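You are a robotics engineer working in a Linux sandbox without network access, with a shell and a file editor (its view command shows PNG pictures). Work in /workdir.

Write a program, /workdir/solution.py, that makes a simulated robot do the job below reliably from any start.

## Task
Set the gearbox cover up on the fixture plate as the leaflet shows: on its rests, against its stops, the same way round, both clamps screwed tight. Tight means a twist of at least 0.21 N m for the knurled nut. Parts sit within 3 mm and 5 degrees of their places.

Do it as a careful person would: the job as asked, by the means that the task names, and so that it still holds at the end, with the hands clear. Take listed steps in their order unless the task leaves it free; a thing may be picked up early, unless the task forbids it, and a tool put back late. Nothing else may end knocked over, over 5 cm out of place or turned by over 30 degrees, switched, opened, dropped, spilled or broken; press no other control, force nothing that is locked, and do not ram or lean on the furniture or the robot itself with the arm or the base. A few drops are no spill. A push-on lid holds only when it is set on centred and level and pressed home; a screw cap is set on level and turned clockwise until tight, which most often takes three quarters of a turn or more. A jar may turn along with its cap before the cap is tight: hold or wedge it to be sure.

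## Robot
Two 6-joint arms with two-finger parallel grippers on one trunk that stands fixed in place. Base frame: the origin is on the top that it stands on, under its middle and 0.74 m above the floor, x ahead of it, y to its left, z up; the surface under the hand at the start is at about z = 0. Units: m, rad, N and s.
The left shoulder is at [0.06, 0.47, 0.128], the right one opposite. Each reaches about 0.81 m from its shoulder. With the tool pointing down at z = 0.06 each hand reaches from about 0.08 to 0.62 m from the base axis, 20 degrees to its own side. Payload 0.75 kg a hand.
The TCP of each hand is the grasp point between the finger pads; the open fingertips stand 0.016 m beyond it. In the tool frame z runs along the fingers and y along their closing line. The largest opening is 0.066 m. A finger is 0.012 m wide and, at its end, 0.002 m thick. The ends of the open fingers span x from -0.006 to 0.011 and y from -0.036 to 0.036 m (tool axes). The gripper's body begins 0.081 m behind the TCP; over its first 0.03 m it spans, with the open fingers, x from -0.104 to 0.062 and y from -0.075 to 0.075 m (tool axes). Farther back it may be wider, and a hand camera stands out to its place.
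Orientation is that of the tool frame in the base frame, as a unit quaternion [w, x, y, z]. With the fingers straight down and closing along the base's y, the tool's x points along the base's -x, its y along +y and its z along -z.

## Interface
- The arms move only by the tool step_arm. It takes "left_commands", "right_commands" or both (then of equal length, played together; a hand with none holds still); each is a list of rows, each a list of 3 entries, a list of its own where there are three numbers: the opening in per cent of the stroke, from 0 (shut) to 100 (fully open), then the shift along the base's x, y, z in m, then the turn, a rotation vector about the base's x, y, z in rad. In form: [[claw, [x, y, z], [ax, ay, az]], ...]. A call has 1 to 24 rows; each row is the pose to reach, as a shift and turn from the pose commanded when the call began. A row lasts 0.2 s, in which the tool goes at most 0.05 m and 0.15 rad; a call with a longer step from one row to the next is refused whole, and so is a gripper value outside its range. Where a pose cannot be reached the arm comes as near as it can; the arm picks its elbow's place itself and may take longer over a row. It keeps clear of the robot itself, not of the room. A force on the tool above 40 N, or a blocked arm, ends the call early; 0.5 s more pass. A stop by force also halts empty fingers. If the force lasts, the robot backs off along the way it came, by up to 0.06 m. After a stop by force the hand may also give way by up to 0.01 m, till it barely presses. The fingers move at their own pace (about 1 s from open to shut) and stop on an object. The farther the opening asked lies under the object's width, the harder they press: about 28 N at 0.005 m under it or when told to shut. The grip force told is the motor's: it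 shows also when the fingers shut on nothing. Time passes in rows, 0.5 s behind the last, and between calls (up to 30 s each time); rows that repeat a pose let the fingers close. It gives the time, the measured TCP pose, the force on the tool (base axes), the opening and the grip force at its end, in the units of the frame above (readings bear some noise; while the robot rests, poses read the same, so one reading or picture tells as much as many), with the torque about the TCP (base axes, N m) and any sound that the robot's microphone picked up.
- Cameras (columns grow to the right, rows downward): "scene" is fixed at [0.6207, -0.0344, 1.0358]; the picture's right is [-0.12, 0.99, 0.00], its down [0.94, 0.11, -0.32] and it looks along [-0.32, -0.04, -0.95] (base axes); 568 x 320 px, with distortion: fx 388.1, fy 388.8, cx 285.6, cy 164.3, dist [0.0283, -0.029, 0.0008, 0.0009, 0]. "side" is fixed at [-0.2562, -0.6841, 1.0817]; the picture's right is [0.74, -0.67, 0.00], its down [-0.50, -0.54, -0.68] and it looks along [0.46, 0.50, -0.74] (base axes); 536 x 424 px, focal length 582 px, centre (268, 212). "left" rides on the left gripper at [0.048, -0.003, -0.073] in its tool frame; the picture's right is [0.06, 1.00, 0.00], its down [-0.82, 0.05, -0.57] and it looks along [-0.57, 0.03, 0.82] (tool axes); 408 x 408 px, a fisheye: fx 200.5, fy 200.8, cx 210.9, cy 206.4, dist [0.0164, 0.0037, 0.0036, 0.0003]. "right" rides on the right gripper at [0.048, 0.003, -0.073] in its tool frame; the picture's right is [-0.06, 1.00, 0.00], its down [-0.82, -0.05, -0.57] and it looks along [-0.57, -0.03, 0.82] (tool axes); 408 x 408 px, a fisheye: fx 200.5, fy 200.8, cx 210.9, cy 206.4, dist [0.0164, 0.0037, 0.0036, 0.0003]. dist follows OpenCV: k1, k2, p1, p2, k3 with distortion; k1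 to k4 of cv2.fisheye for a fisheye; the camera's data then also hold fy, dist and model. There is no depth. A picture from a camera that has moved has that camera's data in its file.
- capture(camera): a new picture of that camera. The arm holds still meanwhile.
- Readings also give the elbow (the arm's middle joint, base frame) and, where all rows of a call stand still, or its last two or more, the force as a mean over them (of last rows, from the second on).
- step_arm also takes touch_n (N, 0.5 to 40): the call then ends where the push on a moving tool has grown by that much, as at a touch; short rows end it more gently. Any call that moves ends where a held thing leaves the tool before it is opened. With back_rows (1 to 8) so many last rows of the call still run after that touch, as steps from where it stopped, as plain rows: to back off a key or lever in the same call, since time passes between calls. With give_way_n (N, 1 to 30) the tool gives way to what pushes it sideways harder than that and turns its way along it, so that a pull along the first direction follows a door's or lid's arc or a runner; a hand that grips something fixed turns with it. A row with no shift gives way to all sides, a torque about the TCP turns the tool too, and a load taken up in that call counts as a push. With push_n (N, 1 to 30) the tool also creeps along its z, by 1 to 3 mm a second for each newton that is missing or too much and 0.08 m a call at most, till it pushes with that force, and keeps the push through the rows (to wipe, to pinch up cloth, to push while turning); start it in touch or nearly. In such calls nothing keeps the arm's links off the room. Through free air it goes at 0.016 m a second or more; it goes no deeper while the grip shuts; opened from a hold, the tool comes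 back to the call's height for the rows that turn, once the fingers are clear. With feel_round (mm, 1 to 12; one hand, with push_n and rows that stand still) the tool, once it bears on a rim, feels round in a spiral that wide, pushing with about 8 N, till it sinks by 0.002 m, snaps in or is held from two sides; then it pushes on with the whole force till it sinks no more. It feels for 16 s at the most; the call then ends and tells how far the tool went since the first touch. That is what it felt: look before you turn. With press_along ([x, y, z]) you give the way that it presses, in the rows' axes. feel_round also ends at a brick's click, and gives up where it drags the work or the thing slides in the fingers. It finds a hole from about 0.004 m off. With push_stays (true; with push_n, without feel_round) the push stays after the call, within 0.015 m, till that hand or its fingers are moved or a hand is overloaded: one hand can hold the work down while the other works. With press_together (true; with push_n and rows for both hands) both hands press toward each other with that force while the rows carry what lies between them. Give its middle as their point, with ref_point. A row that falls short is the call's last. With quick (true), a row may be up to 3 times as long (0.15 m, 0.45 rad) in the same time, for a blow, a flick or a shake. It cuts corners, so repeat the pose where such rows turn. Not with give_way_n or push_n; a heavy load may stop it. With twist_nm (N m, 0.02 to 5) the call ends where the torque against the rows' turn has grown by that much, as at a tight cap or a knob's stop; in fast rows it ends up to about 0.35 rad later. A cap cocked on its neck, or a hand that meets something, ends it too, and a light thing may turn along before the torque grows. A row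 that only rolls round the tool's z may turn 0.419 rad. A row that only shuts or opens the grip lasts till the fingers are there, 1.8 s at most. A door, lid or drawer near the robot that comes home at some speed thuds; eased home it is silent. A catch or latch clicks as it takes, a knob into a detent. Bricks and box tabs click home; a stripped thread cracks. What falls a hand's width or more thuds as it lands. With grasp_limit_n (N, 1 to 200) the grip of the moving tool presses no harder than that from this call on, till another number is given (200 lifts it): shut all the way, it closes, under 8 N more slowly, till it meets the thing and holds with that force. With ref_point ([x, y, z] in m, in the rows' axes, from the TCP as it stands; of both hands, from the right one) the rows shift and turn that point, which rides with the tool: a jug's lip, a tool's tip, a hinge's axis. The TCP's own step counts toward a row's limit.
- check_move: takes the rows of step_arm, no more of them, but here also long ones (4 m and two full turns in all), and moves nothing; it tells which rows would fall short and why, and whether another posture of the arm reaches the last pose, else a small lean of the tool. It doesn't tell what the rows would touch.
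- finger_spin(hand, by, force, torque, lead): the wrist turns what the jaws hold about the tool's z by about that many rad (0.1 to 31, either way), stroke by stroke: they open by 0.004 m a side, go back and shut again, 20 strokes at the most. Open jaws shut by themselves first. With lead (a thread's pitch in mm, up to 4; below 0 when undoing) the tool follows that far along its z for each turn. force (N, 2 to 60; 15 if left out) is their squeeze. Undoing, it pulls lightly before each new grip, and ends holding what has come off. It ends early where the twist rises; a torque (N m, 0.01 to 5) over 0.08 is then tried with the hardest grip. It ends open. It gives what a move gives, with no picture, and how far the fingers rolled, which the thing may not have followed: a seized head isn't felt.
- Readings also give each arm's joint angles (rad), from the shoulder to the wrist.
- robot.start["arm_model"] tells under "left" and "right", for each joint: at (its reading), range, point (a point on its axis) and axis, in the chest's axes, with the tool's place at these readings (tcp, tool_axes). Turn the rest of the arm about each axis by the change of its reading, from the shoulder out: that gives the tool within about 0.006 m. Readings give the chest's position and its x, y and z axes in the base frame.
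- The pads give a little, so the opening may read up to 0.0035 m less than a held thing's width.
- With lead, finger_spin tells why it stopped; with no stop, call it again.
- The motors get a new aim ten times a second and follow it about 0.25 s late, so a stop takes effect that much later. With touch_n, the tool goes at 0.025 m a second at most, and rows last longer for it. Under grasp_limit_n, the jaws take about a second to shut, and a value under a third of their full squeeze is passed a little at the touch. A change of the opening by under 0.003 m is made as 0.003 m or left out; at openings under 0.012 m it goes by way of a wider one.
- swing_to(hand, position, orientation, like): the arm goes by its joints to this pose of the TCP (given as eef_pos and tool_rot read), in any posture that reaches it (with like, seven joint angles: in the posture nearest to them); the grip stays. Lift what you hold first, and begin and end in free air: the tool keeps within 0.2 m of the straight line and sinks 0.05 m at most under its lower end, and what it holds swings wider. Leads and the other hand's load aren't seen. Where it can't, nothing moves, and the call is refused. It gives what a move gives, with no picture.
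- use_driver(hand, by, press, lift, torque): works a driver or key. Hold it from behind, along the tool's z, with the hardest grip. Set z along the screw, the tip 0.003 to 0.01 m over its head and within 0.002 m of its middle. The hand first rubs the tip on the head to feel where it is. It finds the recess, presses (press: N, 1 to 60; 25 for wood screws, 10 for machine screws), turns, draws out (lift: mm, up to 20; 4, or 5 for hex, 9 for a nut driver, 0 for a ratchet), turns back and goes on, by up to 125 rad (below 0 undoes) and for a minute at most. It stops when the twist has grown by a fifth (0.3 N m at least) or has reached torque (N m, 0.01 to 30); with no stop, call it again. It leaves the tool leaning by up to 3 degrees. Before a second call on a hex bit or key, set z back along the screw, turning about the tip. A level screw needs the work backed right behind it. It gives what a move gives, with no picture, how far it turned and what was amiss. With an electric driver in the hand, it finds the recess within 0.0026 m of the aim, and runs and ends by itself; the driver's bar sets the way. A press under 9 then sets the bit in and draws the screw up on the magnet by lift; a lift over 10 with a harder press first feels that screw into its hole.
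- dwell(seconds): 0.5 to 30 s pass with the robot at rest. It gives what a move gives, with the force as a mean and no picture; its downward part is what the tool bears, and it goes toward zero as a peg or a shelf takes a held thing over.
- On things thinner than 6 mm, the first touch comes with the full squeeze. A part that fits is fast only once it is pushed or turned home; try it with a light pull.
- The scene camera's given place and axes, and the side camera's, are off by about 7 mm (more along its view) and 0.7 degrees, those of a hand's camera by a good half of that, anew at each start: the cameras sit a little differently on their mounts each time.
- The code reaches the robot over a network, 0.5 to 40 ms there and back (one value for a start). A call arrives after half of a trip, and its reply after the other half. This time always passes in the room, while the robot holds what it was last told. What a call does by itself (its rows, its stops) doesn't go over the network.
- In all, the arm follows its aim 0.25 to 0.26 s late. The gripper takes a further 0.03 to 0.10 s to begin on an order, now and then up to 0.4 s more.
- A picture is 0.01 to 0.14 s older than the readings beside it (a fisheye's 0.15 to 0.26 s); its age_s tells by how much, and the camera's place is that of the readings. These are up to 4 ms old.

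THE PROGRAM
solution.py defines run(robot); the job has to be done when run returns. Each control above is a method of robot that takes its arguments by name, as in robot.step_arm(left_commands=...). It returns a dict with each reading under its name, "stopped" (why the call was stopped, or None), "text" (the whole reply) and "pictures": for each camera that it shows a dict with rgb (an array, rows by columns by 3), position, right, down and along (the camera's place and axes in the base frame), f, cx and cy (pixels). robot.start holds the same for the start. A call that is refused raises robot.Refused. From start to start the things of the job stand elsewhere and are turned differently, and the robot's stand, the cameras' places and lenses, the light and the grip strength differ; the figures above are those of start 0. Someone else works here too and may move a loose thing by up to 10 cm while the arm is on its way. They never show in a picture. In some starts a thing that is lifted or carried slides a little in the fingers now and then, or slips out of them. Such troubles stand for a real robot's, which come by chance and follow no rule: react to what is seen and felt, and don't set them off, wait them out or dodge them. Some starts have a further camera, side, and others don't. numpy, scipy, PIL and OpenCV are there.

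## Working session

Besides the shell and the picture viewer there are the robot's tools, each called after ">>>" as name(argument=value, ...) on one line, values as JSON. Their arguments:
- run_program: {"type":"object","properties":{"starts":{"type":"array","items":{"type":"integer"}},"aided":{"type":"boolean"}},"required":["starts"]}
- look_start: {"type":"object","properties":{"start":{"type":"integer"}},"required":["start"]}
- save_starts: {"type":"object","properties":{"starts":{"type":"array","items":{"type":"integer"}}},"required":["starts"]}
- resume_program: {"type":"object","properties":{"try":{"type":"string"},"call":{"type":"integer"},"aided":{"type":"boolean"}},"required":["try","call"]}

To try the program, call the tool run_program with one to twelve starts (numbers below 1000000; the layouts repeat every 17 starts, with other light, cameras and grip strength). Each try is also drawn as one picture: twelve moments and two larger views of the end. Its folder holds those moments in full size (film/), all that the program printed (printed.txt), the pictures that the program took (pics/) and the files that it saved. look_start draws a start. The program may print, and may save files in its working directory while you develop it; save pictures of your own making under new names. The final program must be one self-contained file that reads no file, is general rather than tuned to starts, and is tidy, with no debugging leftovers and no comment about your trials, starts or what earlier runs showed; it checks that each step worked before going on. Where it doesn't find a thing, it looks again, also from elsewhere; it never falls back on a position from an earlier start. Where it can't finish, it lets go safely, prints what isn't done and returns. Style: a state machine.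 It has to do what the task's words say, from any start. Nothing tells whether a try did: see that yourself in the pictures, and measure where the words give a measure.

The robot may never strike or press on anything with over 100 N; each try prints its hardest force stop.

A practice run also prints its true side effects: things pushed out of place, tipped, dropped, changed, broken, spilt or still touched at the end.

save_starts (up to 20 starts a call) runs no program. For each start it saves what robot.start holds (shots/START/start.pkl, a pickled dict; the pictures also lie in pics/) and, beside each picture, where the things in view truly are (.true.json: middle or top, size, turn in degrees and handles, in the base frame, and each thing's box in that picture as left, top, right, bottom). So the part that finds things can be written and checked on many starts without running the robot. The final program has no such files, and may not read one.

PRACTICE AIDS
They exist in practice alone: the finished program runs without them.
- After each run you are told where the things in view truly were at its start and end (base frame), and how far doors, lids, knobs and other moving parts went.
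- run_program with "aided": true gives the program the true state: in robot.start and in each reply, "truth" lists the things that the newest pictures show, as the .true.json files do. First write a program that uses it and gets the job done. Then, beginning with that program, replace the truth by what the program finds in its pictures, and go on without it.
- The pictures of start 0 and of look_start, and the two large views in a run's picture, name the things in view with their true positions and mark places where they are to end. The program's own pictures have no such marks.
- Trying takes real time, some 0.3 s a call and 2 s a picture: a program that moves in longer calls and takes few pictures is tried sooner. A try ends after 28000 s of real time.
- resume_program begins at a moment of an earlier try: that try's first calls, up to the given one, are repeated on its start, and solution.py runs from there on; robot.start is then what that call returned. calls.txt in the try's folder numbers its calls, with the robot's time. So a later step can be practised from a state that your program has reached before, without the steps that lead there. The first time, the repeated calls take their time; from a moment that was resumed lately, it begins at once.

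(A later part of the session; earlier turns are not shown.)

```bash
cd /workdir && cat src/f_match.py src/g_world.py
```

```text
# ----------------------------------------------------------------------------------------------
# Finding things: their edges, drawn into several views, are matched with the edges seen there
# ----------------------------------------------------------------------------------------------

SIGHT_STEPS = np.array([1, 2.5, 5, 8, 12, 17, 24, 32, 44])[:, None, None] * MM
# How far a thing may well be from where it is supposed: along the base's axes, and about them.
FREE = np.r_[[20 * MM] * 3, [30 * DEG] * 3]
LYING = np.r_[20 * MM, 20 * MM, 2 * MM, [10 * DEG] * 3]
STANDING = np.r_[20 * MM, 20 * MM, 0.8 * MM, 0.02 * DEG, 0.02 * DEG, 30 * DEG]


class Outline:
    """The edges of a thing as a view would show them."""

    def __init__(self, thing, view):
        kind, self.view = thing.kind, view
        eye = carried(inv(thing.pose), view.pose[:3, 3])
        points, tangents = map(np.vstack, zip(*(solid.edges(eye, kind.spacing) for solid in kind.solids + kind.marks)))
        sight = points + SIGHT_STEPS * unit(eye - points)
        bare = np.min([solid.distance(sight).min(0) for solid in kind.solids], axis=0) > -0.3 * MM
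        points, tangents = carried(thing.pose, points[bare]), tangents[bare] @ thing.pose[:3, :3].T
        shown = view.shows(points)
        self.share = shown.mean()
        points, tangents = points[shown], tangents[shown]
        self.pixels = view.project(points)
        # How the pixels move with a shift of the thing, and with a turn about its middle.
        self.slide = (view.project(points[:, None] + MM * np.eye(3)) - self.pixels[:, None]) / MM
        self.normals = unit((tangents[:, None] @ self.slide)[:, 0, ::-1] * [1, -1])
        push = (self.slide @ self.normals[..., None])[..., 0]
        self.slopes = np.hstack([push, np.cross(points - thing.middle, push)])

    def support(self, shifts):
        """For each shift of the thing, the sum over the points of how clearly an edge runs there."""
        xx, xy, yy = np.moveaxis(sample(self.view.edges, self.pixels + np.tensordot(shifts, self.slide, (1, 1))), -1, 0)
        x, y = self.normals.T
        return (((xx - yy) * (x * x - y * y) + 4 * xy * x * y) / (xx + yy + 0.025 ** 2)).sum(1)

    def offsets(self, reach):
        """How far along its normal the nearest clear edge lies from each point, and its weight."""
        steps = np.arange(-4.5, 4.6, 0.5)
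        tones = sample(self.view.tone, self.pixels[:, None] + steps[:, None] * self.normals[:, None])
        change = norm(tones[:, 3:] - tones[:, :-3], axis=2) / sample(self.view.level, self.pixels)[:, None]
        steps = steps[:-3] + 0.75
        before, peak, after = change[:, :-2], change[:, 1:-1], change[:, 2:]
        merit = ((peak >= before) & (peak >= after)) * peak / (peak + 0.1) * np.exp(-0.5 * (steps[1:-1] / reach) ** 2)
        best = np.arange(len(merit)), merit.argmax(1)
        fraction = (after - before)[best] / (2 * (2 * peak - before - after)[best] + 1e-6)
        return steps[1:-1][best[1]] + 0.5 * np.clip(fraction, -0.5, 0.5), merit[best] ** 2 * min(1.0, 25 / len(merit))


def outlines(thing, views):
    near = [view for view in views if unit(thing.middle - view.pose[:3, 3]) @ view.pose[:3, 2] > 0.1]
    return [outline for outline in (Outline(thing, view) for view in near) if len(outline.pixels) >= 8]


def edge_scores(lines, shifts):
    return sum(line.support(shifts) for line in lines) / sum(len(line.pixels) / line.share ** 0.5 for line in lines)


def colour_share(thing, views):
    """How much of the main body has its kind's colour."""
    body = thing.solids[0]
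    points = carried(body.pose, np.array(list(itertools.product((-0.55, 0, 0.55), repeat=3))) * body.half)
    found = np.concatenate([sample(view.colours[thing.kind.colour], view.project(points))[view.shows(points)]
                            for view in views])
    return found.mean() if len(found) else 0.0


def refined(thing, views, freedom, axes=np.eye(3)):
    """Draw a thing onto the nearest edges. Freedom says how far it may well be off along and about the axes."""
    start, kind, score = thing.pose @ shift(thing.kind.middle), thing.kind, 0.0
    both = np.kron(np.eye(2), axes)
    stiffness = both / freedom ** 2 @ both.T
    if kind.round:
        stiffness[3:, 3:] += np.outer(start[:3, 2], start[:3, 2]) / DEG ** 2
    pose = start
    for reach in (2.5, 2, 1.5, 1.2, 1, 1):
        lines = outlines(Thing(kind, pose @ shift(-kind.middle)), views)
        if not lines:
            return Thing(kind, thing.pose)
        offsets, weights = map(np.concatenate, zip(*(line.offsets(reach) for line in lines)))
        slopes, gone, step = np.vstack([line.slopes for line in lines]), difference(start, pose), np.zeros(6)
        for _ in range(3):
            trust = slopes.T * weights / (1 + ((offsets - slopes @ step) / (0.6 * reach)) ** 2)
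            step = np.linalg.solve(trust @ slopes + stiffness, trust @ offsets - stiffness @ gone)
        pose, score = displaced(pose, step), edge_scores(lines, step[None, :3])[0]
    thing = Thing(kind, pose @ shift(-kind.middle))
    thing.score = score * min(1.0, 0.3 + 2 * colour_share(thing, views))
    return thing


def best_match(kind, poses, views, radius, step=1.3 * MM, keep=5):
    """The best fit of a thing to views, starting from poses that may be off by a radius on the level."""
    shifts = grid((-radius, radius + 1e-6), (-radius, radius + 1e-6), step).reshape(-1, 3)
    rough = []
    for pose in poses:
        lines = outlines(Thing(kind, pose), views)
        if lines:
            scores = edge_scores(lines, shifts)
            rough.append(Thing(kind, shift(shifts[scores.argmax()]) @ pose, scores.max()))
    rough.sort(key=lambda thing: -thing.score)
    fits = [refined(thing, views, STANDING if abs(thing.pose[2, 2]) > 0.999 else LYING) for thing in rough[:keep]]
    return max(fits, key=lambda thing: thing.score, default=None)


def attitudes(kind):
    """The ways in which a part may lie."""
    def all_round(count, *tilts):
        return [turn(EZ * 2 * math.pi * k / count) @ turn(tilt) for tilt in tilts for k in range(count)]

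    if kind is COVER:
        return all_round(48, 0 * EY)
    if kind is CLAMP:
        return all_round(24, 0 * EY, 90 * DEG * EY, -90 * DEG * EY, 180 * DEG * EY)
    tilts = (36, 58, 90, 130) if kind is NUT else (72, 90, 108)
    return all_round(1, 0 * EY, 180 * DEG * EY) + all_round(16, *np.outer(tilts, DEG * EY))


def resting_poses(kind, place, floors):
    """A part in each attitude on each floor, with its middle over a place."""
    poses = []
    for attitude, floor in itertools.product(attitudes(kind), floors):
        middle = carried(attitude, kind.middle)
        poses.append(shift(*place[:2] - middle[:2], floor - carried(attitude, kind.skin)[:, 2].min()) @ attitude)
    return poses


def best_views(views, place, count=4):
    showing = [view for view in views if view.shows(place + grid((-0.008, 0.01), (-0.008, 0.01), 0.008)).mean() > 0.7]
    return sorted(showing, key=lambda view: norm(view.pose[:3, 3] - place))[:count]


def colour_map(views, colour, ground):
    """How much a level grid of points shows a colour, as a mean over the views that see them."""
    total, weight = np.zeros((2,) + ground.shape[:2], np.float32)
    for view in views:
        pixels, distance = view.project(ground), norm(ground - view.pose[:3, 3], axis=2)
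        trust = sample(view.free, pixels) * (distance < 0.42) * (0.25 / distance) ** 3
        total += trust * sample(view.colours[colour], pixels)
        weight += trust
    return total / (weight + 0.3)


def footprint_kernels(kind, spacing):
    """Filters that answer to a part's main body seen from above, against its surroundings."""
    body = Solid(np.eye(4), kind.solids[0].half, kind.round)
    reach = math.ceil((norm(body.half) + 9 * MM) / spacing) * spacing
    cells = grid((-reach, reach + 1e-6), (-reach, reach + 1e-6), spacing)
    for attitude in attitudes(kind):
        if attitude[2, 2] > -0.01 and attitude[0, 1] <= 0:
            off = np.min([body.placed(attitude).distance(cells + z * MM * EZ) for z in (-6, -3, 0, 3, 6)], axis=0)
            inside, around = off < -MM, (off > 2 * MM) & (off < 9 * MM)
            yield (inside / inside.sum() - around / around.sum()).astype(np.float32)


def colour_spots(kind, views, region):
    """Places where the views agree on a patch of a part's colour and shape, each with its clearness."""
    ground, kernels = grid(*region, 2 * MM), list(footprint_kernels(kind, 2 * MM))
    heights = np.array([10, 21, 32, 44, 57]) * MM
    maps = [colour_map(views, kind.colour, ground + height * EZ) for height in heights]
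    layers = [np.max([cv2.filter2D(shown, -1, kernel) for kernel in kernels], axis=0) for shown in maps]
    best, span = np.max(layers, axis=0), 2 * round(max(kind.solids[0].half) / (2.5 * MM)) + 1
    peaks = (best == cv2.dilate(best, np.ones((span, span)))) & (best > 0.15)
    spots = ground[peaks] + heights[np.argmax(layers, axis=0)[peaks], None] * EZ
    return sorted(zip(spots, best[peaks]), key=lambda entry: -entry[1])


# ----------------------------------------------------------------------------------------------
# What is known of the table, and ways round it
# ----------------------------------------------------------------------------------------------

TABLE = box((-1000, 2000), (-2000, 2000), (-100, 0))
STANDS = [cylinder(110, (0, 30)), cylinder(50, (0, 1100))] + [   # of the scene camera and of the arms
    cylinder(diameter, (0, height), (60, y)) for diameter, height in ((205, 25), (130, 190)) for y in (-470, 470)]
UNSURVEYED = [box((150, 700), (-520, 420), (0, 100)), box((500, 700), (-300, 230), (0, 280))]
HOLDER_PLACE, LEAFLET_PLACE = np.array([[60, -230, 12], [171, 25, 0]]) * MM   # roughly, from the board's middle
LEAFLET_STAND = box((0, 110), (-212, 212), (0, 294)).placed(LEAFLET_LEAN)
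FINGER_ROOM = box((-25, 27), (-62, 62), (-81, 17))
CRUISE = 66 * MM   # fingers and load travel at least this high, above any loose part
# Scores of a match that is worth a close look, that is believed after one, and that needs none.
LEAST_SCORE, SURE_SCORE, GOOD_SCORE = 0.3, 0.43, 0.62
DOWN = turn(EY * math.pi)


def lowered(yaw, pitch=0.0, roll=0.0):
    """The tool pointing down; with a positive pitch, the fingers swing away from the camera's side."""
    return turn(EZ * yaw) @ turn(-EY * pitch) @ turn(EX * roll) @ DOWN


class World:
    """The plate, the furniture and the parts, as they were last seen."""

    def __init__(self, arms):
        self.arms = arms
        self.plate = None
        self.board = self.holder = None
        self.furniture = list(UNSURVEYED)
        self.sites, self.loose = [], []
        self.refuted = []   # supposed parts that a close look did not confirm

    @property
    def fitted(self):
        return [site.part for site in self.sites if site.part]

    @property
    def parts(self):
        return self.loose + self.fitted

    def on_plate(self, thing):
        return bool((np.abs(carried(inv(self.plate), thing.middle)[:2]) < PLATE_HALF).all())

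    def move_plate(self, pose):
        """Take a new pose of the plate; what is on it goes along."""
        pose = levelled(pose, PLATE_TOP)
        for thing in filter(self.on_plate, self.sites + self.parts):
            thing.pose = pose @ inv(self.plate) @ thing.pose
        self.plate = pose

    def track_plate(self, view):
        """Follow the plate, which stands loose, by the holes that a view shows."""
        for offset in sorted(grid((-8 * MM, 9 * MM), (-8 * MM, 9 * MM), 4 * MM).reshape(-1, 3), key=norm):
            seen = measure_plate(view, shift(offset) @ self.plate, CLOSELY, 6)
            if seen:
                self.move_plate(seen.pose)
                return

    def obstacles(self, arm=None, without=()):
        """Everything that an arm's hand must not meet."""
        solids = [TABLE] + STANDS + self.furniture
        if self.plate is not None:
            solids += Thing(PLATE, self.plate).solids
        solids += [solid for part in self.parts if part not in without for solid in part.solids]
        for other in self.arms:
            if arm is not None and other is not arm:
                solids += [solid.placed(other.pose) for solid in HAND_BODY + [FINGER_ROOM]]
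        return solids

    def floors(self, place):
        """The heights that a part near a place may rest on."""
        heights = []
        for slab in (Thing(PLATE, self.plate), self.holder, self.board):
            body = slab.solids[0]
            off = (np.abs(carried(inv(body.pose), place)) - body.half)[:2].max()
            if off < 12 * MM:
                heights.append(body.pose[2, 3] + body.half[2])
            if off < -12 * MM:
                return heights
        return heights + [0.0]

    def board_spots(self):
        return carried(self.board.pose, grid((-0.14, 0.15), (-0.32, 0.33), 0.02, BOARD_TOP).reshape(-1, 3))

    def find_furniture(self, views):
        ground = grid((0.0, 0.8), (-0.65, 0.65), 4 * MM, BOARD_TOP)
        contrast = colour_map(views, "wood", ground) - colour_map(views, "blue", ground)
        cover = cv2.blur(contrast, tuple(np.round(BOARD.solids[0].half[:2] / (2 * MM)).astype(int).tolist()))
        guess = shift(ground.reshape(-1, 3)[cover.argmax()] * [1, 1, 0])
        board = best_match(BOARD, [guess @ turn(EZ * k * DEG) for k in range(-4, 5)], views, 16 * MM, 2 * MM, 2)
        if board is None or board.score < 0.25:
            raise Setback("the board was not found")
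        self.board = board = Thing(BOARD, levelled(board.pose, 0))
        holder = best_match(HOLDER, [board.pose @ shift(HOLDER_PLACE)], views, 0.03, 2 * MM)
        leaflet = best_match(LEAFLET, [board.pose @ shift(LEAFLET_PLACE)], views, 0.08, 2 * MM)
        if leaflet is None or leaflet.score < 0.25:
            raise Setback("the leaflet was not found")
        self.holder = holder if holder and holder.score > 0.25 else Thing(HOLDER, board.pose @ shift(HOLDER_PLACE))
        self.furniture = board.solids + self.holder.solids + [LEAFLET_STAND.placed(leaflet.pose)]

    def identify(self, kind, place, views, radius=8 * MM):
        """The part of a kind that the views show near a place, if any."""
        views = best_views(views, place)
        part = best_match(kind, resting_poses(kind, place, self.floors(place)), views, radius) if views else None
        if part is None or part.score < LEAST_SCORE:
            return None
        return part if gap(self.furniture + STANDS, part.solids[0].skin(6 * MM)) > -4 * MM else None

    def credit(self, part):
        """How much to believe in a part: less far from the board, and where one was sought in vain."""
        return (part.score - 1.2 * self.board.solids[0].distance(part.middle)
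                - 0.15 * sum(part.overlaps(other) for other in self.refuted if other.kind is part.kind))

    def find_parts(self, kind, views, known, region):
        """The parts of a kind that the views show in a region, besides the known parts."""
        found, tried = [], 0
        for spot, clearness in colour_spots(kind, views, region):
            sure = sum(part.kind is kind and part.score > GOOD_SCORE for part in known + found)
            if tried > kind.count + 9 or (sure >= kind.count and clearness < 0.45):
                break
            taken = [solid for part in known + found for solid in part.solids] + self.furniture[-1:] + STANDS
            if gap(taken + (self.board.solids[1:] if kind is NUT else []), spot[None]) < 2 * MM:
                continue
            tried += 1
            part = self.identify(kind, spot, views)
            if part is not None and not any(part.overlaps(other) for other in known):
                rivals = [other for other in found if part.overlaps(other)]
                if all(part.score > other.score for other in rivals):
                    found = [other for other in found if other not in rivals] + [part]
        return found

    def gone(self, part, views):
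        """Whether views with a clear sight of a part's place show that it is no longer there."""
        others = [solid for other in self.parts if other is not part for solid in other.solids]
        clear = [view for view in best_views(views, part.middle)
                 if gap(others, np.linspace(part.middle, view.pose[:3, 3], 40)) > 4 * MM]
        return len(clear) > 0 and colour_share(part, clear) < 0.12

    def update(self, views, region):
        """Bring the loose parts in a region (ranges of x and y) up to date with some views."""
        def inside(part):
            return all(low < value < high for value, (low, high) in zip(part.middle, region))

        self.loose = [part for part in self.loose if not (inside(part) and self.gone(part, views))]
        known = self.fitted + [part for part in self.loose if not inside(part)]
        for part in filter(inside, self.loose):
            seen = refined(part, best_views(views, part.middle), STANDING if part.tilt < 2 * DEG else LYING)
            if seen.score > GOOD_SCORE:
                part.pose, part.score = seen.pose, seen.score
                known.append(part)
        for kind in PART_KINDS:
            wanted = kind.count - sum(part.kind is kind for part in self.fitted)
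            found = self.find_parts(kind, views, known, region) if wanted else []
            old = [part for part in self.loose if part.kind is kind and not any(map(part.overlaps, found))]
            best = sorted(found + old, key=self.credit, reverse=True)[:wanted]
            self.loose = [part for part in self.loose if part.kind is not kind] + best
            known += [part for part in best if part.score > SURE_SCORE and part not in known]


def gap(solids, points, limit=0.05):
    """The least distance between points and solids, as far as it is under a limit."""
    middle = points.mean(0)
    radius = norm(points - middle, axis=1).max()
    near = [solid for solid in solids if solid.distance(middle) < radius + limit]
    return min([limit] + [solid.distance(points).min() for solid in near])


def hand_gap(solids, pose, tips):
    """The room around a hand; tips are the points of its fingers and of what they hold."""
    return min(gap(solids, carried(pose, tips)), gap(solids, carried(pose, BODY_POINTS)) - 5 * MM)


def raised(arm, pose, height):
    """A pose lifted to a height, and drawn toward the shoulder if that would stretch the arm."""
    rise = max(0.0, height - pose[2, 3])
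    wrist = pose[:3, 3] - pose[:3, 2] * HAND_LENGTH - arm.shoulder
    reach = math.sqrt(max(max(norm(wrist), 0.55) ** 2 - (wrist[2] + rise) ** 2, 0.01))
    pull = min(1.0, reach / norm(wrist[:2])) - 1
    return shift(wrist[0] * pull, wrist[1] * pull, rise) @ pose


def route(arm, goal, solids, tips):
    """The lowest clear way from where the arm is to a pose, as joint values."""
    start = arm.pose
    margin = min(15 * MM, hand_gap(solids, start, tips) - MM, hand_gap(solids, goal, tips) - MM)
    floors = [CRUISE - (tips @ pose[2, :3]).min() for pose in (start, goal)]
    for height in np.r_[0, max(start[2, 3], goal[2, 3], *floors) + np.array([0, 15, 30, 50, 80, 120, 170]) * MM]:
        first, second = raised(arm, start, max(height, floors[0])), raised(arm, goal, max(height, floors[1]))
        up, down = arm.line(start, first), arm.line(second, goal)
        if up is None or down is None:
            continue
        begin, end = arm.inverse(first), arm.inverse(second)
        count = math.ceil(max(np.abs(end - begin) / [0.05, 0.05, 0.07, 0.1, 0.1, 0.12]) + 1e-6)
        path = up + list(np.linspace(begin, end, count + 1)[1:]) + down
        if all(hand_gap(solids, arm.forward(joints), tips) >= margin for joints in path):
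            return path
    return None


def vantage(arm, orientation, point, distance, above=10 * DEG):
    """The tool pose from which the camera sees a point a little off its axis, clear of the fingers."""
    sight = carried(arm.mount, np.array([0, -math.sin(above), math.cos(above)]) * distance)
    return shift(point) @ orientation @ shift(-sight)


def spread(entries, distance, count):
    """Choose entries that lie far apart, beginning with the first."""
    chosen = entries[:1]
    while len(chosen) < min(count, len(entries)):
        chosen.append(max(entries, key=lambda entry: min(distance(entry, other) for other in chosen)))
    return chosen


SIGHTING_SCATTER = np.array([0.35 * MM] * 3 + [0.12 * DEG] * 3)


def calibration_poses(arm, world, count=10):
    """Views of the plate that together tell the most about an arm that is not yet calibrated."""
    solids, tips, size = world.obstacles(arm), finger_points(STROKE), len(BUILD_ERRORS)
    poses = [vantage(arm, lowered(yaw * DEG, pitch * DEG, roll * DEG), world.plate[:3, 3], distance)
             for yaw, pitch, roll, distance
             in itertools.product(range(0, 360, 30), (-45, -15, 15), (-30, 0, 30), (0.18, 0.3))]
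    postures = [arm.inverse(pose) for pose in poses if arm.strain(pose) < 0.7 and hand_gap(solids, pose, tips) > 0.025]
    local = [inv(arm.forward(joints) @ arm.mount) @ world.plate for joints in postures]
    slopes = np.zeros((len(postures), 6, size))
    for k, step in enumerate(0.05 * np.eye(size)):
        arm.adjust(step)
        slopes[..., k] = [difference(world.plate, arm.forward(joints) @ arm.mount @ seen) / SIGHTING_SCATTER / 0.05
                          for joints, seen in zip(postures, local)]
    arm.adjust(np.zeros(size))
    gains, known, chosen = slopes.transpose(0, 2, 1) @ slopes, np.eye(size), []
    for _ in range(count):
        best = np.argmax(np.linalg.slogdet(known + gains)[1])
        known, gains[best] = known + gains[best], 0
        chosen.append(postures[best])
    return [arm.forward(joints) for joints in sorted(chosen, key=lambda joints: joints[5])]


def calibrate(arms, sightings, plate):
    """Fit the arms' calibrations to sightings (arm, view, plate's pose) of the plate.

    Returns the plate's pose and the misfit of each sighting in standard deviations.
    """
    seen = [(arm, view.joints, inv(view.pose) @ pose) for arm, view, pose in sightings]

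    def misfits(vector):
        for arm, calibration in zip(arms, vector[3:].reshape(len(arms), -1)):
            arm.adjust(calibration)
        pose = plate @ shift(*vector[:2] * MM, 0) @ turn(EZ * vector[2] * DEG)
        return pose, np.array([difference(pose, arm.forward(joints) @ arm.mount @ local) / SIGHTING_SCATTER
                               for arm, joints, local in seen])

    fit = least_squares(lambda vector: np.r_[misfits(vector)[1].ravel(), vector[3:]],
                        np.zeros(3 + len(BUILD_ERRORS) * len(arms)), loss="soft_l1", f_scale=2.0, max_nfev=40)
    pose, errors = misfits(fit.x)
    return pose, np.sqrt((errors ** 2).mean(1))
```

```bash
cd /workdir && cat src/h_plan.py
```

```text
# ----------------------------------------------------------------------------------------------
# Planning: which hand takes a part how, and by which way the part gets to its site
# ----------------------------------------------------------------------------------------------

STEEPEST_TILT = 48 * DEG   # of a hand that works near the table
HANDOVER_COST, STAGING_COST = 2.5, 2.0
TILT_COST = 12   # per square radian, of a hand that fits a part: pressing bends a tilted wrist
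MEETING_PLACES = [np.array([0.3, 0.0, height]) for height in (0.13, 0.17, 0.21, 0.25)]
BACK_OFF = shift(0, 0, -70 * MM)   # from a meeting of the hands, in the tool frame


@dataclass(eq=False)
class Grasp:
    pose: np.ndarray   # of the tool, in the part's frame
    width: float

    @property
    def slant(self):
        return angle_between(self.pose[:3, 2], -EZ)


def pinches(point, width, depth, pitches, yaws=(0,), roll=0, off_centre=1.5):
    """Grasps on a point of a part, which the fingertips pass by a depth (millimetres and degrees)."""
    contact = np.array([off_centre * MM, 0, FINGER[0, 0] - depth * MM])
    return [Grasp(shift(np.array(point) * MM) @ lowered(yaw * DEG, pitch * DEG, roll * DEG) @ shift(-contact),
                  width * MM) for yaw in yaws for pitch in pitches]


FROM_ABOVE = (0, 8, -8, 16, -16, 30, -30)
BY_THE_PEG = pinches((0, 0, -8), 6, 4.5, (105, -105, 120, -120)) + pinches((0, 0, -6), 6, 4, (180,))
GRASPS = {
    REST: pinches((0, 0, 10), 16, 6, FROM_ABOVE) + BY_THE_PEG,
    STOP: pinches((0, 0, 19), 19, 8, FROM_ABOVE) + BY_THE_PEG,
    COVER: pinches((2, 0, 11), 55, 7, FROM_ABOVE, (0, 180)),
    CLAMP: (pinches((0, -10, 38), 18, 7, (0, 15, -15), (90, 270))
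            + pinches((0, 20, 38), 8, 6, (-15, 0, 15), (90, 270), roll=90)
            + pinches((0, -25, 8), 18, 5, (180, 160, -160), (90, 270))),
    NUT: (pinches((0, 0, 10), 28, 5, FROM_ABOVE + (45, -45), off_centre=0)
          + pinches((0, 0, 10), 28, 4.5, (90, -90, 105, -105, 150, -150, 180))),
}


@dataclass
class Stance:
    """A hand at a part."""
    arm: Arm
    grasp: Grasp
    tool: np.ndarray
    opening: float   # of the fingers before they shut, or after they let go
    cost: float


@dataclass
class Way:
    """One trip of a part. Where the two stances belong to different arms, it is handed over."""
    take: Stance
    put: Stance
    target: Thing
    cost: float


def spins(kind, step):
    """The turns about its z that leave a part as it is."""
    return [turn(EZ * angle * DEG) for angle in range(0, 360, step if kind.round else 360)]


@cache
def pairings(kind, give, take):
    """Poses of a taking hand, in the frame of a giving one, in which the hands keep clear of each other."""
    def fingers(grasp):
        return np.vstack([finger_points(grasp.width + room * MM) for room in (0, 7, 14)])

    tips, whole = cKDTree(fingers(give)), cKDTree(np.vstack([fingers(give), BODY_POINTS]))
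    poses = [inv(give.pose) @ spin @ take.pose for spin in spins(kind, 90)]
    return [pose for pose in poses if angle_between(pose[:3, 2], EZ) > 70 * DEG
            and tips.query(carried(pose, fingers(take)))[0].min() > 3.5 * MM
            and whole.query(carried(pose, BODY_POINTS))[0].min() > 20 * MM]


class Planner:
    """Finds the cheapest way for one part, in the world as it is now."""

    def __init__(self, world, part):
        self.world, self.part, self.kind = world, part, part.kind
        self.solids = world.obstacles(without=[part])
        self.stance = cache(self.best_stance)

    def best_stance(self, place, arm, grasp):
        """The easiest way for an arm to have a grasp on the part at a place, if there is one."""
        pose = along_axis(place.pose[:3, 2], place.pose[:3, 3]) if self.kind.round else place.pose
        options = []
        for spin in spins(self.kind, 15):
            tool = pose @ spin @ grasp.pose
            tilt, twisted = angle_between(tool[:3, 2], -EZ), abs(tool[2, 1])
            if tilt < STEEPEST_TILT and (twisted < 0.1 or not self.kind.round):
                effort = arm.strain(tool) + 0.5 * arm.strain(shift(EZ * 40 * MM) @ tool)
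                options.append((effort + 1.5 * tilt ** 2 + 0.02 * arm.inverse(tool)[5] ** 2, tool))
        best = None
        for effort, tool in sorted(options, key=lambda option: option[0]):
            if effort > (best.cost if best else 4.0):
                break
            for room, penalty in ((14 * MM, 0.0), (8 * MM, 0.8)):
                opening = min(STROKE, grasp.width + room)
                tips = np.vstack([finger_points(opening), finger_points(grasp.width)])
                clear = min(hand_gap(self.solids, shift(EZ * height * MM) @ tool, tips) for height in (4, 14, 28))
                cost = effort + penalty + (max(0.0, 6.5 * MM - clear) / (2 * MM)) ** 2
                if (clear > 1.5 * MM and (best is None or cost < best.cost)
                        and hand_gap(self.solids, tool, tips) > 0.5 * MM):
                    best = Stance(arm, grasp, tool, opening, cost)
        return best

    def stances(self, place):
        found = (self.stance(place, arm, grasp) for arm in self.world.arms for grasp in GRASPS[self.kind])
        return [stance for stance in found if stance]

    def best_way(self, takes, target, final, handing=True):
        """The cheapest trip to a target that begins with one of some stances, if there is one."""
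        ways = []
        for take in takes:
            puts = [self.stance(target, take.arm, take.grasp)]
            if handing and take.grasp.slant > 70 * DEG:
                puts += [put for put in self.stances(target)
                         if put.arm is not take.arm and pairings(self.kind, take.grasp, put.grasp)]
            for put in puts:
                if put and not (final and self.kind is NUT and put.grasp.slant > 6 * DEG):
                    ways.append(Way(take, put, target, take.cost + put.cost + HANDOVER_COST * (put.arm is not take.arm)
                                    + TILT_COST * put.grasp.slant ** 2 * self.world.on_plate(target)))
        return min(ways, key=lambda way: way.cost, default=None)

    def stages(self):
        """Free places where the part can be put down upright, those that suit both arms first."""
        world, kind = self.world, self.kind
        if kind in (REST, STOP):
            poses = [world.plate @ shift(hole(name)) for name in HOLE_NAMES
                     if name not in REST_HOLES + STOP_HOLES + STUD_HOLES]
            outline = kind.skin[kind.skin[:, 2] >= 0]
        else:
            board = world.board.solids[0]
            yaws = [0] if kind.round else np.arange(0, 360, 30) * DEG
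            poses = [shift(spot) @ turn(EZ * yaw) for spot in world.board_spots() for yaw in yaws]
            poses = [pose for pose in poses
                     if board.distance(carried(pose, kind.skin * [1, 1, 0])).max() < (15 if kind is COVER else 1) * MM]
            outline = kind.skin * [1, 1, 0]
        poses.sort(key=lambda pose: max(norm(pose[:2, 3] - arm.shoulder[:2]) for arm in world.arms))
        free = (pose for pose in poses if gap(self.solids, carried(pose, outline + EZ * 9 * MM)) > 8 * MM)
        return [Thing(kind, pose) for pose in itertools.islice(free, 150 if kind is COVER else 10)]

    def plan(self, takes, site, direct=True):
        """The first trip of the part toward its site: right there, or to a stage for a new grasp."""
        best = self.best_way(takes, site, True) if direct else None
        if best is None or best.cost > STAGING_COST + best.take.cost:
            for stage in self.stages():
                first = self.best_way(takes, stage, False)
                onward = first and self.best_way(self.stances(stage), site, True, handing=False)
                if onward:
                    first.cost += onward.cost + STAGING_COST
                    best = first if best is None or first.cost < best.cost else best
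                    if first.cost < first.take.cost + STAGING_COST + 0.7:
                        break
        return best

    def meeting(self, giver, give, taker, take):
        """The poses of the two hands for a handover."""
        angles = np.arange(-90, 91, 30) * DEG
        turns = [lowered(yaw * DEG, pitch, roll) for yaw in range(0, 360, 30) for pitch in angles for roll in angles]
        options = []
        for place, orientation in itertools.product(MEETING_PLACES, turns):
            here = shift(place) @ orientation
            effort = giver.strain(here) + 5 * place[2]
            for there in (here @ pairing for pairing in pairings(self.kind, give, take) if effort < 3):
                comfort = sum(0.03 * (arm.inverse(pose)[[3, 5]] ** 2).sum()
                              for arm, pose in ((giver, here), (taker, there)))
                options.append((effort + taker.strain(there) + comfort, here, there))
        for effort, here, there in sorted(options, key=lambda option: option[0]):
            if effort < 6 and all(arm.strain(pose @ BACK_OFF) < 1.5 and self.apart(arm, pose)
                                  and hand_gap(self.solids, pose, finger_points(STROKE)) > 20 * MM
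                                  for arm, pose in ((giver, here), (taker, there))):
                return here, there
        raise Setback("the hands find no way to meet")

    @staticmethod
    def apart(arm, pose):
        """Whether an arm's wrist stays on its own side."""
        return arm.side * (pose[1, 3] - pose[1, 2] * HAND_LENGTH) > 0.04
```

```bash
cd /workdir && sed -n 1,290p src/i_job.py
```

```text
# ----------------------------------------------------------------------------------------------
# The job
# ----------------------------------------------------------------------------------------------

WORK_AREA = ((0.08, 0.72), (-0.6, 0.52))
SURVEY_POINTS = {"left": [(0.25, 0.3), (0.42, 0.33), (0.53, 0.22), (0.46, 0.08), (0.33, 0.17), (0.25, 0.05)],
                 "right": [(0.27, -0.28), (0.31, -0.45), (0.48, -0.42), (0.48, -0.22), (0.45, -0.05), (0.28, -0.12)]}
SURVEY_YAWS = np.array([-50, 60, 0, -20, 110, -100]) * DEG
REST_HEIGHT, CLAMP_HEIGHT = 16 * MM, 42 * MM
COVER_SEAT = np.array([-1.0, 1.0]) * MM     # the cover's middle on the plate when it touches the stops
COVER_CLEARANCE = np.array([3.0, -3.5]) * MM   # from there to where it is let down
THREAD_LENGTH = 7.5 * MM   # a nut drops over the stud's plain tip to this height over its seat
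NUT_TORQUE = 0.26          # where the turning stops; the wrist's lag adds to it
ROLL = 2.7                 # the last joint's swing to either side in a stroke
# How far a load may be from where it is supposed, along and about: the pads, their closing line, the vertical.
JUST_TAKEN = np.r_[1.5 * MM, 1.5 * MM, 0.05 * MM, 0.02 * DEG, 0.3 * DEG, 0.3 * DEG]
CARRIED = np.r_[0.25 * MM, 0.25 * MM, 0.6 * MM, 0.02 * DEG, 0.5 * DEG, 0.1 * DEG]
NEARBY = np.r_[2 * MM, 2 * MM, 0.5 * MM, 1.5 * DEG, 1.5 * DEG, 1.5 * DEG]
SETTLED = np.r_[3 * MM, 3 * MM, MM, DEG, DEG, 3 * DEG]
MOST_FAILURES = 5   # to put one load somewhere
MOST_SETBACKS = 30


class State(Enum):
    CALIBRATE = auto()
    SURVEY = auto()
    CHOOSE = auto()
    INSPECT = auto()
    PICK = auto()
    CARRY = auto()
    HAND_OVER = auto()
    PUT = auto()
    TIGHTEN = auto()
    CHECK = auto()
    RECOVER = auto()
    FINISH = auto()
    DONE = auto()


@dataclass(eq=False)
class Site(Thing):
    """A place of the leaflet, and the part that is fitted there."""
    name: str = ""
    part: Thing = None
    done: bool = False


@dataclass
class Load:
    """A part in a hand."""
    arm: Arm
    kind: Kind
    grasp: Grasp
    failures: int = 0

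    @property
    def held(self):
        return abs(self.arm.width - self.grasp.width + 1.5 * MM) < 3.5 * MM

    @property
    def part(self):
        return Thing(self.kind, self.arm.pose @ inv(self.grasp.pose))


def leaflet_sites(plate):
    """The sites in the order in which the leaflet fills them."""
    def at_holes(kind, names, height=0.0):
        return [Site(kind, plate @ shift(hole(name) + height * EZ), name=f"{kind.name} at {name}") for name in names]

    return (at_holes(REST, REST_HOLES) + at_holes(STOP, STOP_HOLES)
            + [Site(COVER, plate @ shift(*COVER_SEAT, REST_HEIGHT), name="cover")]
            + at_holes(CLAMP, STUD_HOLES) + at_holes(NUT, STUD_HOLES, CLAMP_HEIGHT))


def centred(part, tool):
    """A part as shutting fingers leave it: midway between them and square to them."""
    local = inv(tool) @ part.pose @ shift(part.kind.middle)
    if part.kind.round:
        swing = np.cross(local[:3, 2], unit(local[:3, 2] * [1, 0, 1]))
    else:
        across = local[:3, np.argmax(np.abs(local[1, :3]))]
        swing = np.cross(across * np.sign(across[1]), EY)
    return tool @ displaced(local, np.r_[0, -local[1, 3] * (abs(local[1, 3]) < 6 * MM), 0, swing]) @ shift(-part.kind.middle)


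class Job:
    """The state machine. Each state is the method of that name, which returns the next state."""

    def __init__(self, robot):
        self.link = Link(robot)
        self.arms = [Arm(self.link, "left"), Arm(self.link, "right")]
        self.world = World(self.arms)
        self.site = self.part = self.way = self.load = None
        self.surveys = self.setbacks = 0
        self.state = State.CALIBRATE

    def run(self):
        while self.state is not State.DONE:
            self.step()

    def step(self):
        try:
            self.state = getattr(self, self.state.name.lower())()
        except Setback as setback:
            print(f"{self.state.name}: {setback}")
            self.setbacks += 1
            if self.state is State.FINISH:
                self.state = State.DONE
            else:
                self.state = State.RECOVER if self.setbacks < MOST_SETBACKS else State.FINISH

    # Moving and looking

    def tips(self, arm):
        """The points of an arm's fingers and of its load, in the tool frame."""
        if self.load is None or self.load.arm is not arm:
            return finger_points(arm.opening)
        load = self.load
        return np.vstack([finger_points(load.grasp.width), carried(inv(load.grasp.pose), load.kind.skin)])

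    def travel(self, arm, goal):
        arm.go(route(arm, goal, self.world.obstacles(arm), self.tips(arm)))

    def park(self, arm):
        goal = shift(0.24, arm.side * 0.36, 0.2) @ lowered(-arm.side * 0.5)
        if norm(arm.pose[:3, 3] - goal[:3, 3]) > 0.03:
            self.travel(arm, goal)

    def take_turn(self, arm):
        """Get the other arm out of this one's way."""
        self.park(self.arms[self.arms[0] is arm])

    def vantages(self, arm, point, distance):
        """Tool poses for a look at a point, with the cost of each."""
        solids, found = self.world.obstacles(arm), []
        for yaw, pitch in itertools.product(np.arange(-180, 180, 20) * DEG, (0, -15 * DEG, 15 * DEG)):
            pose = vantage(arm, lowered(yaw, pitch), point, distance)
            if arm.strain(pose) < 1.2 and hand_gap(solids, pose, finger_points(STROKE)) > 12 * MM:
                found.append((arm.strain(pose) + abs(pitch), pose))
        return found

    def look_round(self, arm, point, count):
        """Close views of a point from several sides."""
        arm.opening = STROKE
        for distance in (0.14, 0.17, 0.21, 0.26):
            found = self.vantages(arm, point, distance)
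            if len(found) >= 4:
                break
        found.sort(key=lambda entry: entry[0] + 0.3 * norm(difference(arm.pose, entry[1])[3:]))
        chosen = spread(found, lambda one, other: min(1.4, norm(one[1][:3, 0] - other[1][:3, 0])) - one[0], count)
        views = []
        for _, pose in chosen:
            self.travel(arm, pose)
            views.append(arm.look())
        return views

    def measure_load(self, freedom):
        """Check that the load is still held, and find how it sits in the fingers. Returns the view."""
        load = self.load
        if not load.held:
            raise Setback(f"the {load.kind.name} is no longer in the fingers")
        view, part = load.arm.look(), load.part
        across = unit(view.tool[:3, 1] * [1, 1, 0])
        axes = np.column_stack([np.cross(across, EZ), across, EZ])
        seen = refined(part, [view], freedom, axes)
        for slide in np.array([3, 6, 9]) * MM:
            slid = refined(Thing(load.kind, shift(-EZ * slide) @ part.pose), [view], freedom, axes)
            seen = slid if slid.score > seen.score + 0.1 else seen
        if seen.score > 0.15:
            load.grasp = Grasp(inv(seen.pose) @ view.tool, load.grasp.width)
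        return view

    def lift(self, arm, height):
        arm.move(shift(EZ * height) @ arm.pose, 6 * MM)

    def shut_on(self, arm, part, grasp, tool):
        """Bring open fingers round a part and shut them. Returns the load."""
        arm.settle(tool, 0.8 * MM, 6 * MM)
        arm.grip(0.0)
        load = Load(arm, part.kind, Grasp(inv(centred(part, arm.pose)) @ arm.pose, grasp.width))
        if not load.held:
            arm.grip(min(STROKE, max(arm.width, grasp.width) + 10 * MM))
            raise Setback(f"the fingers missed the {part.kind.name}")
        return load

    # States

    def calibrate(self):
        world, sightings = self.world, []
        for arm in self.arms:
            arm.relax()
            arm.adjust(np.zeros(len(BUILD_ERRORS)))
        world.plate = self.first_sight()
        for arm in self.arms[::-1]:
            self.take_turn(arm)
            tints = []
            for pose in calibration_poses(arm, world):
                self.travel(arm, pose)
                view = arm.look()
                seen = find_plate(view, world.plate)
                if seen:
                    sightings.append((arm, view, seen.pose))
                    tints.append(sample(view.tint, view.project(carried(seen.pose, seen.holes + 9 * MM * EX))))
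            if len(tints) < 6:
                raise Setback(f"the {arm.name} camera saw the plate too seldom")
            arm.cast += np.median(np.vstack(tints), axis=0)
        world.plate, misfits = calibrate(self.arms, sightings, world.plate)
        if np.median(misfits) > 3:
            raise Setback("the views of the plate do not agree")
        world.sites = leaflet_sites(world.plate)
        return State.SURVEY

    def first_sight(self):
        """The plate's rough pose, from the first view that shows it."""
        arm = self.arms[1]
        for point in (None, (0.33, -0.07), (0.3, -0.2), (0.4, -0.1), (0.28, 0.05)):
            found = self.vantages(arm, np.array([*point, PLATE_TOP]), 0.3) if point else []
            if found:
                self.take_turn(arm)
                self.travel(arm, min(found, key=lambda entry: entry[0] + abs(arm.inverse(entry[1])[5]))[1])
            seen = find_plate(arm.look())
            if seen:
                return levelled(seen.pose, PLATE_TOP)
        raise Setback("the plate was not found")

    def survey(self):
        views, swing = [], 2.4 * self.surveys
        for arm in sorted(self.arms, key=lambda arm: abs(arm.pose[1, 3])):
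            self.take_turn(arm)
            arm.opening = STROKE
            for point, yaw in zip(SURVEY_POINTS[arm.name], SURVEY_YAWS):
                aside = min(self.surveys, 3) * 0.02 * np.array([math.cos(swing), math.sin(swing), 0])
                wanted = lowered(arm.side * yaw + swing)[:3, 0]
                found = self.vantages(arm, np.array([*point, 0]) + aside, 0.23 if self.world.board else 0.26)
                if found:
                    self.travel(arm, min(found, key=lambda entry: entry[0] + 2 * norm(entry[1][:3, 0] - wanted))[1])
                    views.append(arm.look())
        self.surveys += 1
        if self.world.board is None:
            self.world.find_furniture(views)
        self.world.update(views, WORK_AREA)
        return State.CHOOSE

    def choose(self):
        """Choose the next site of the leaflet, and the part that gets there most easily."""
        self.site = next((site for site in self.world.sites if not site.done), None)
        if self.site is None:
            return State.FINISH
        if self.site.part:
            return State.TIGHTEN
        options = []
        for part in self.world.loose:
            if part.kind is self.site.kind:
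                planner = Planner(self.world, part)
                way = planner.plan(planner.stances(part), self.site)
                merit = 6 * self.world.credit(part) + 5 * part.confirmed + 8 * self.world.on_plate(part)
                options.append(((way.cost if way else 50) - merit, part, way))
        if not options:
            raise Setback(f"no {self.site.kind.name} is in sight")
        _, self.part, self.way = min(options, key=lambda option: option[0])
        return State.PICK if self.part.confirmed and self.way else State.INSPECT

    def inspect(self):
        """Look at the chosen part and at its neighbours from close by."""
        world, part = self.world, self.part
        nearest = min(self.arms, key=lambda arm: norm(arm.shoulder - part.middle))
        arm = self.way.take.arm if self.way else nearest
        self.take_turn(arm)
        views = self.look_round(arm, part.middle, 3)
        world.loose.remove(part)
        seen = world.identify(part.kind, part.middle, views, 10 * MM)
        if seen and seen.score > SURE_SCORE:
            world.loose.append(seen)
        else:
            world.refuted.append(part)
        world.update(views, [(value - 0.12, value + 0.12) for value in part.middle[:2]])
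        near = [other for other in world.loose if other.kind is part.kind and other.overlaps(part)]
        if not near or near[0].score < SURE_SCORE:
            world.loose = [other for other in world.loose if other not in near]
            return State.CHOOSE
        self.part, planner = near[0], Planner(world, near[0])
        self.part.confirmed = True
        if self.in_place(self.part, self.site):
            return self.accept(self.part)
        self.way = planner.plan(planner.stances(self.part), self.site)
        if self.way is None:
            raise Setback(f"no hand can take the {part.kind.name} as it lies")
        return State.PICK

    def pick(self):
```

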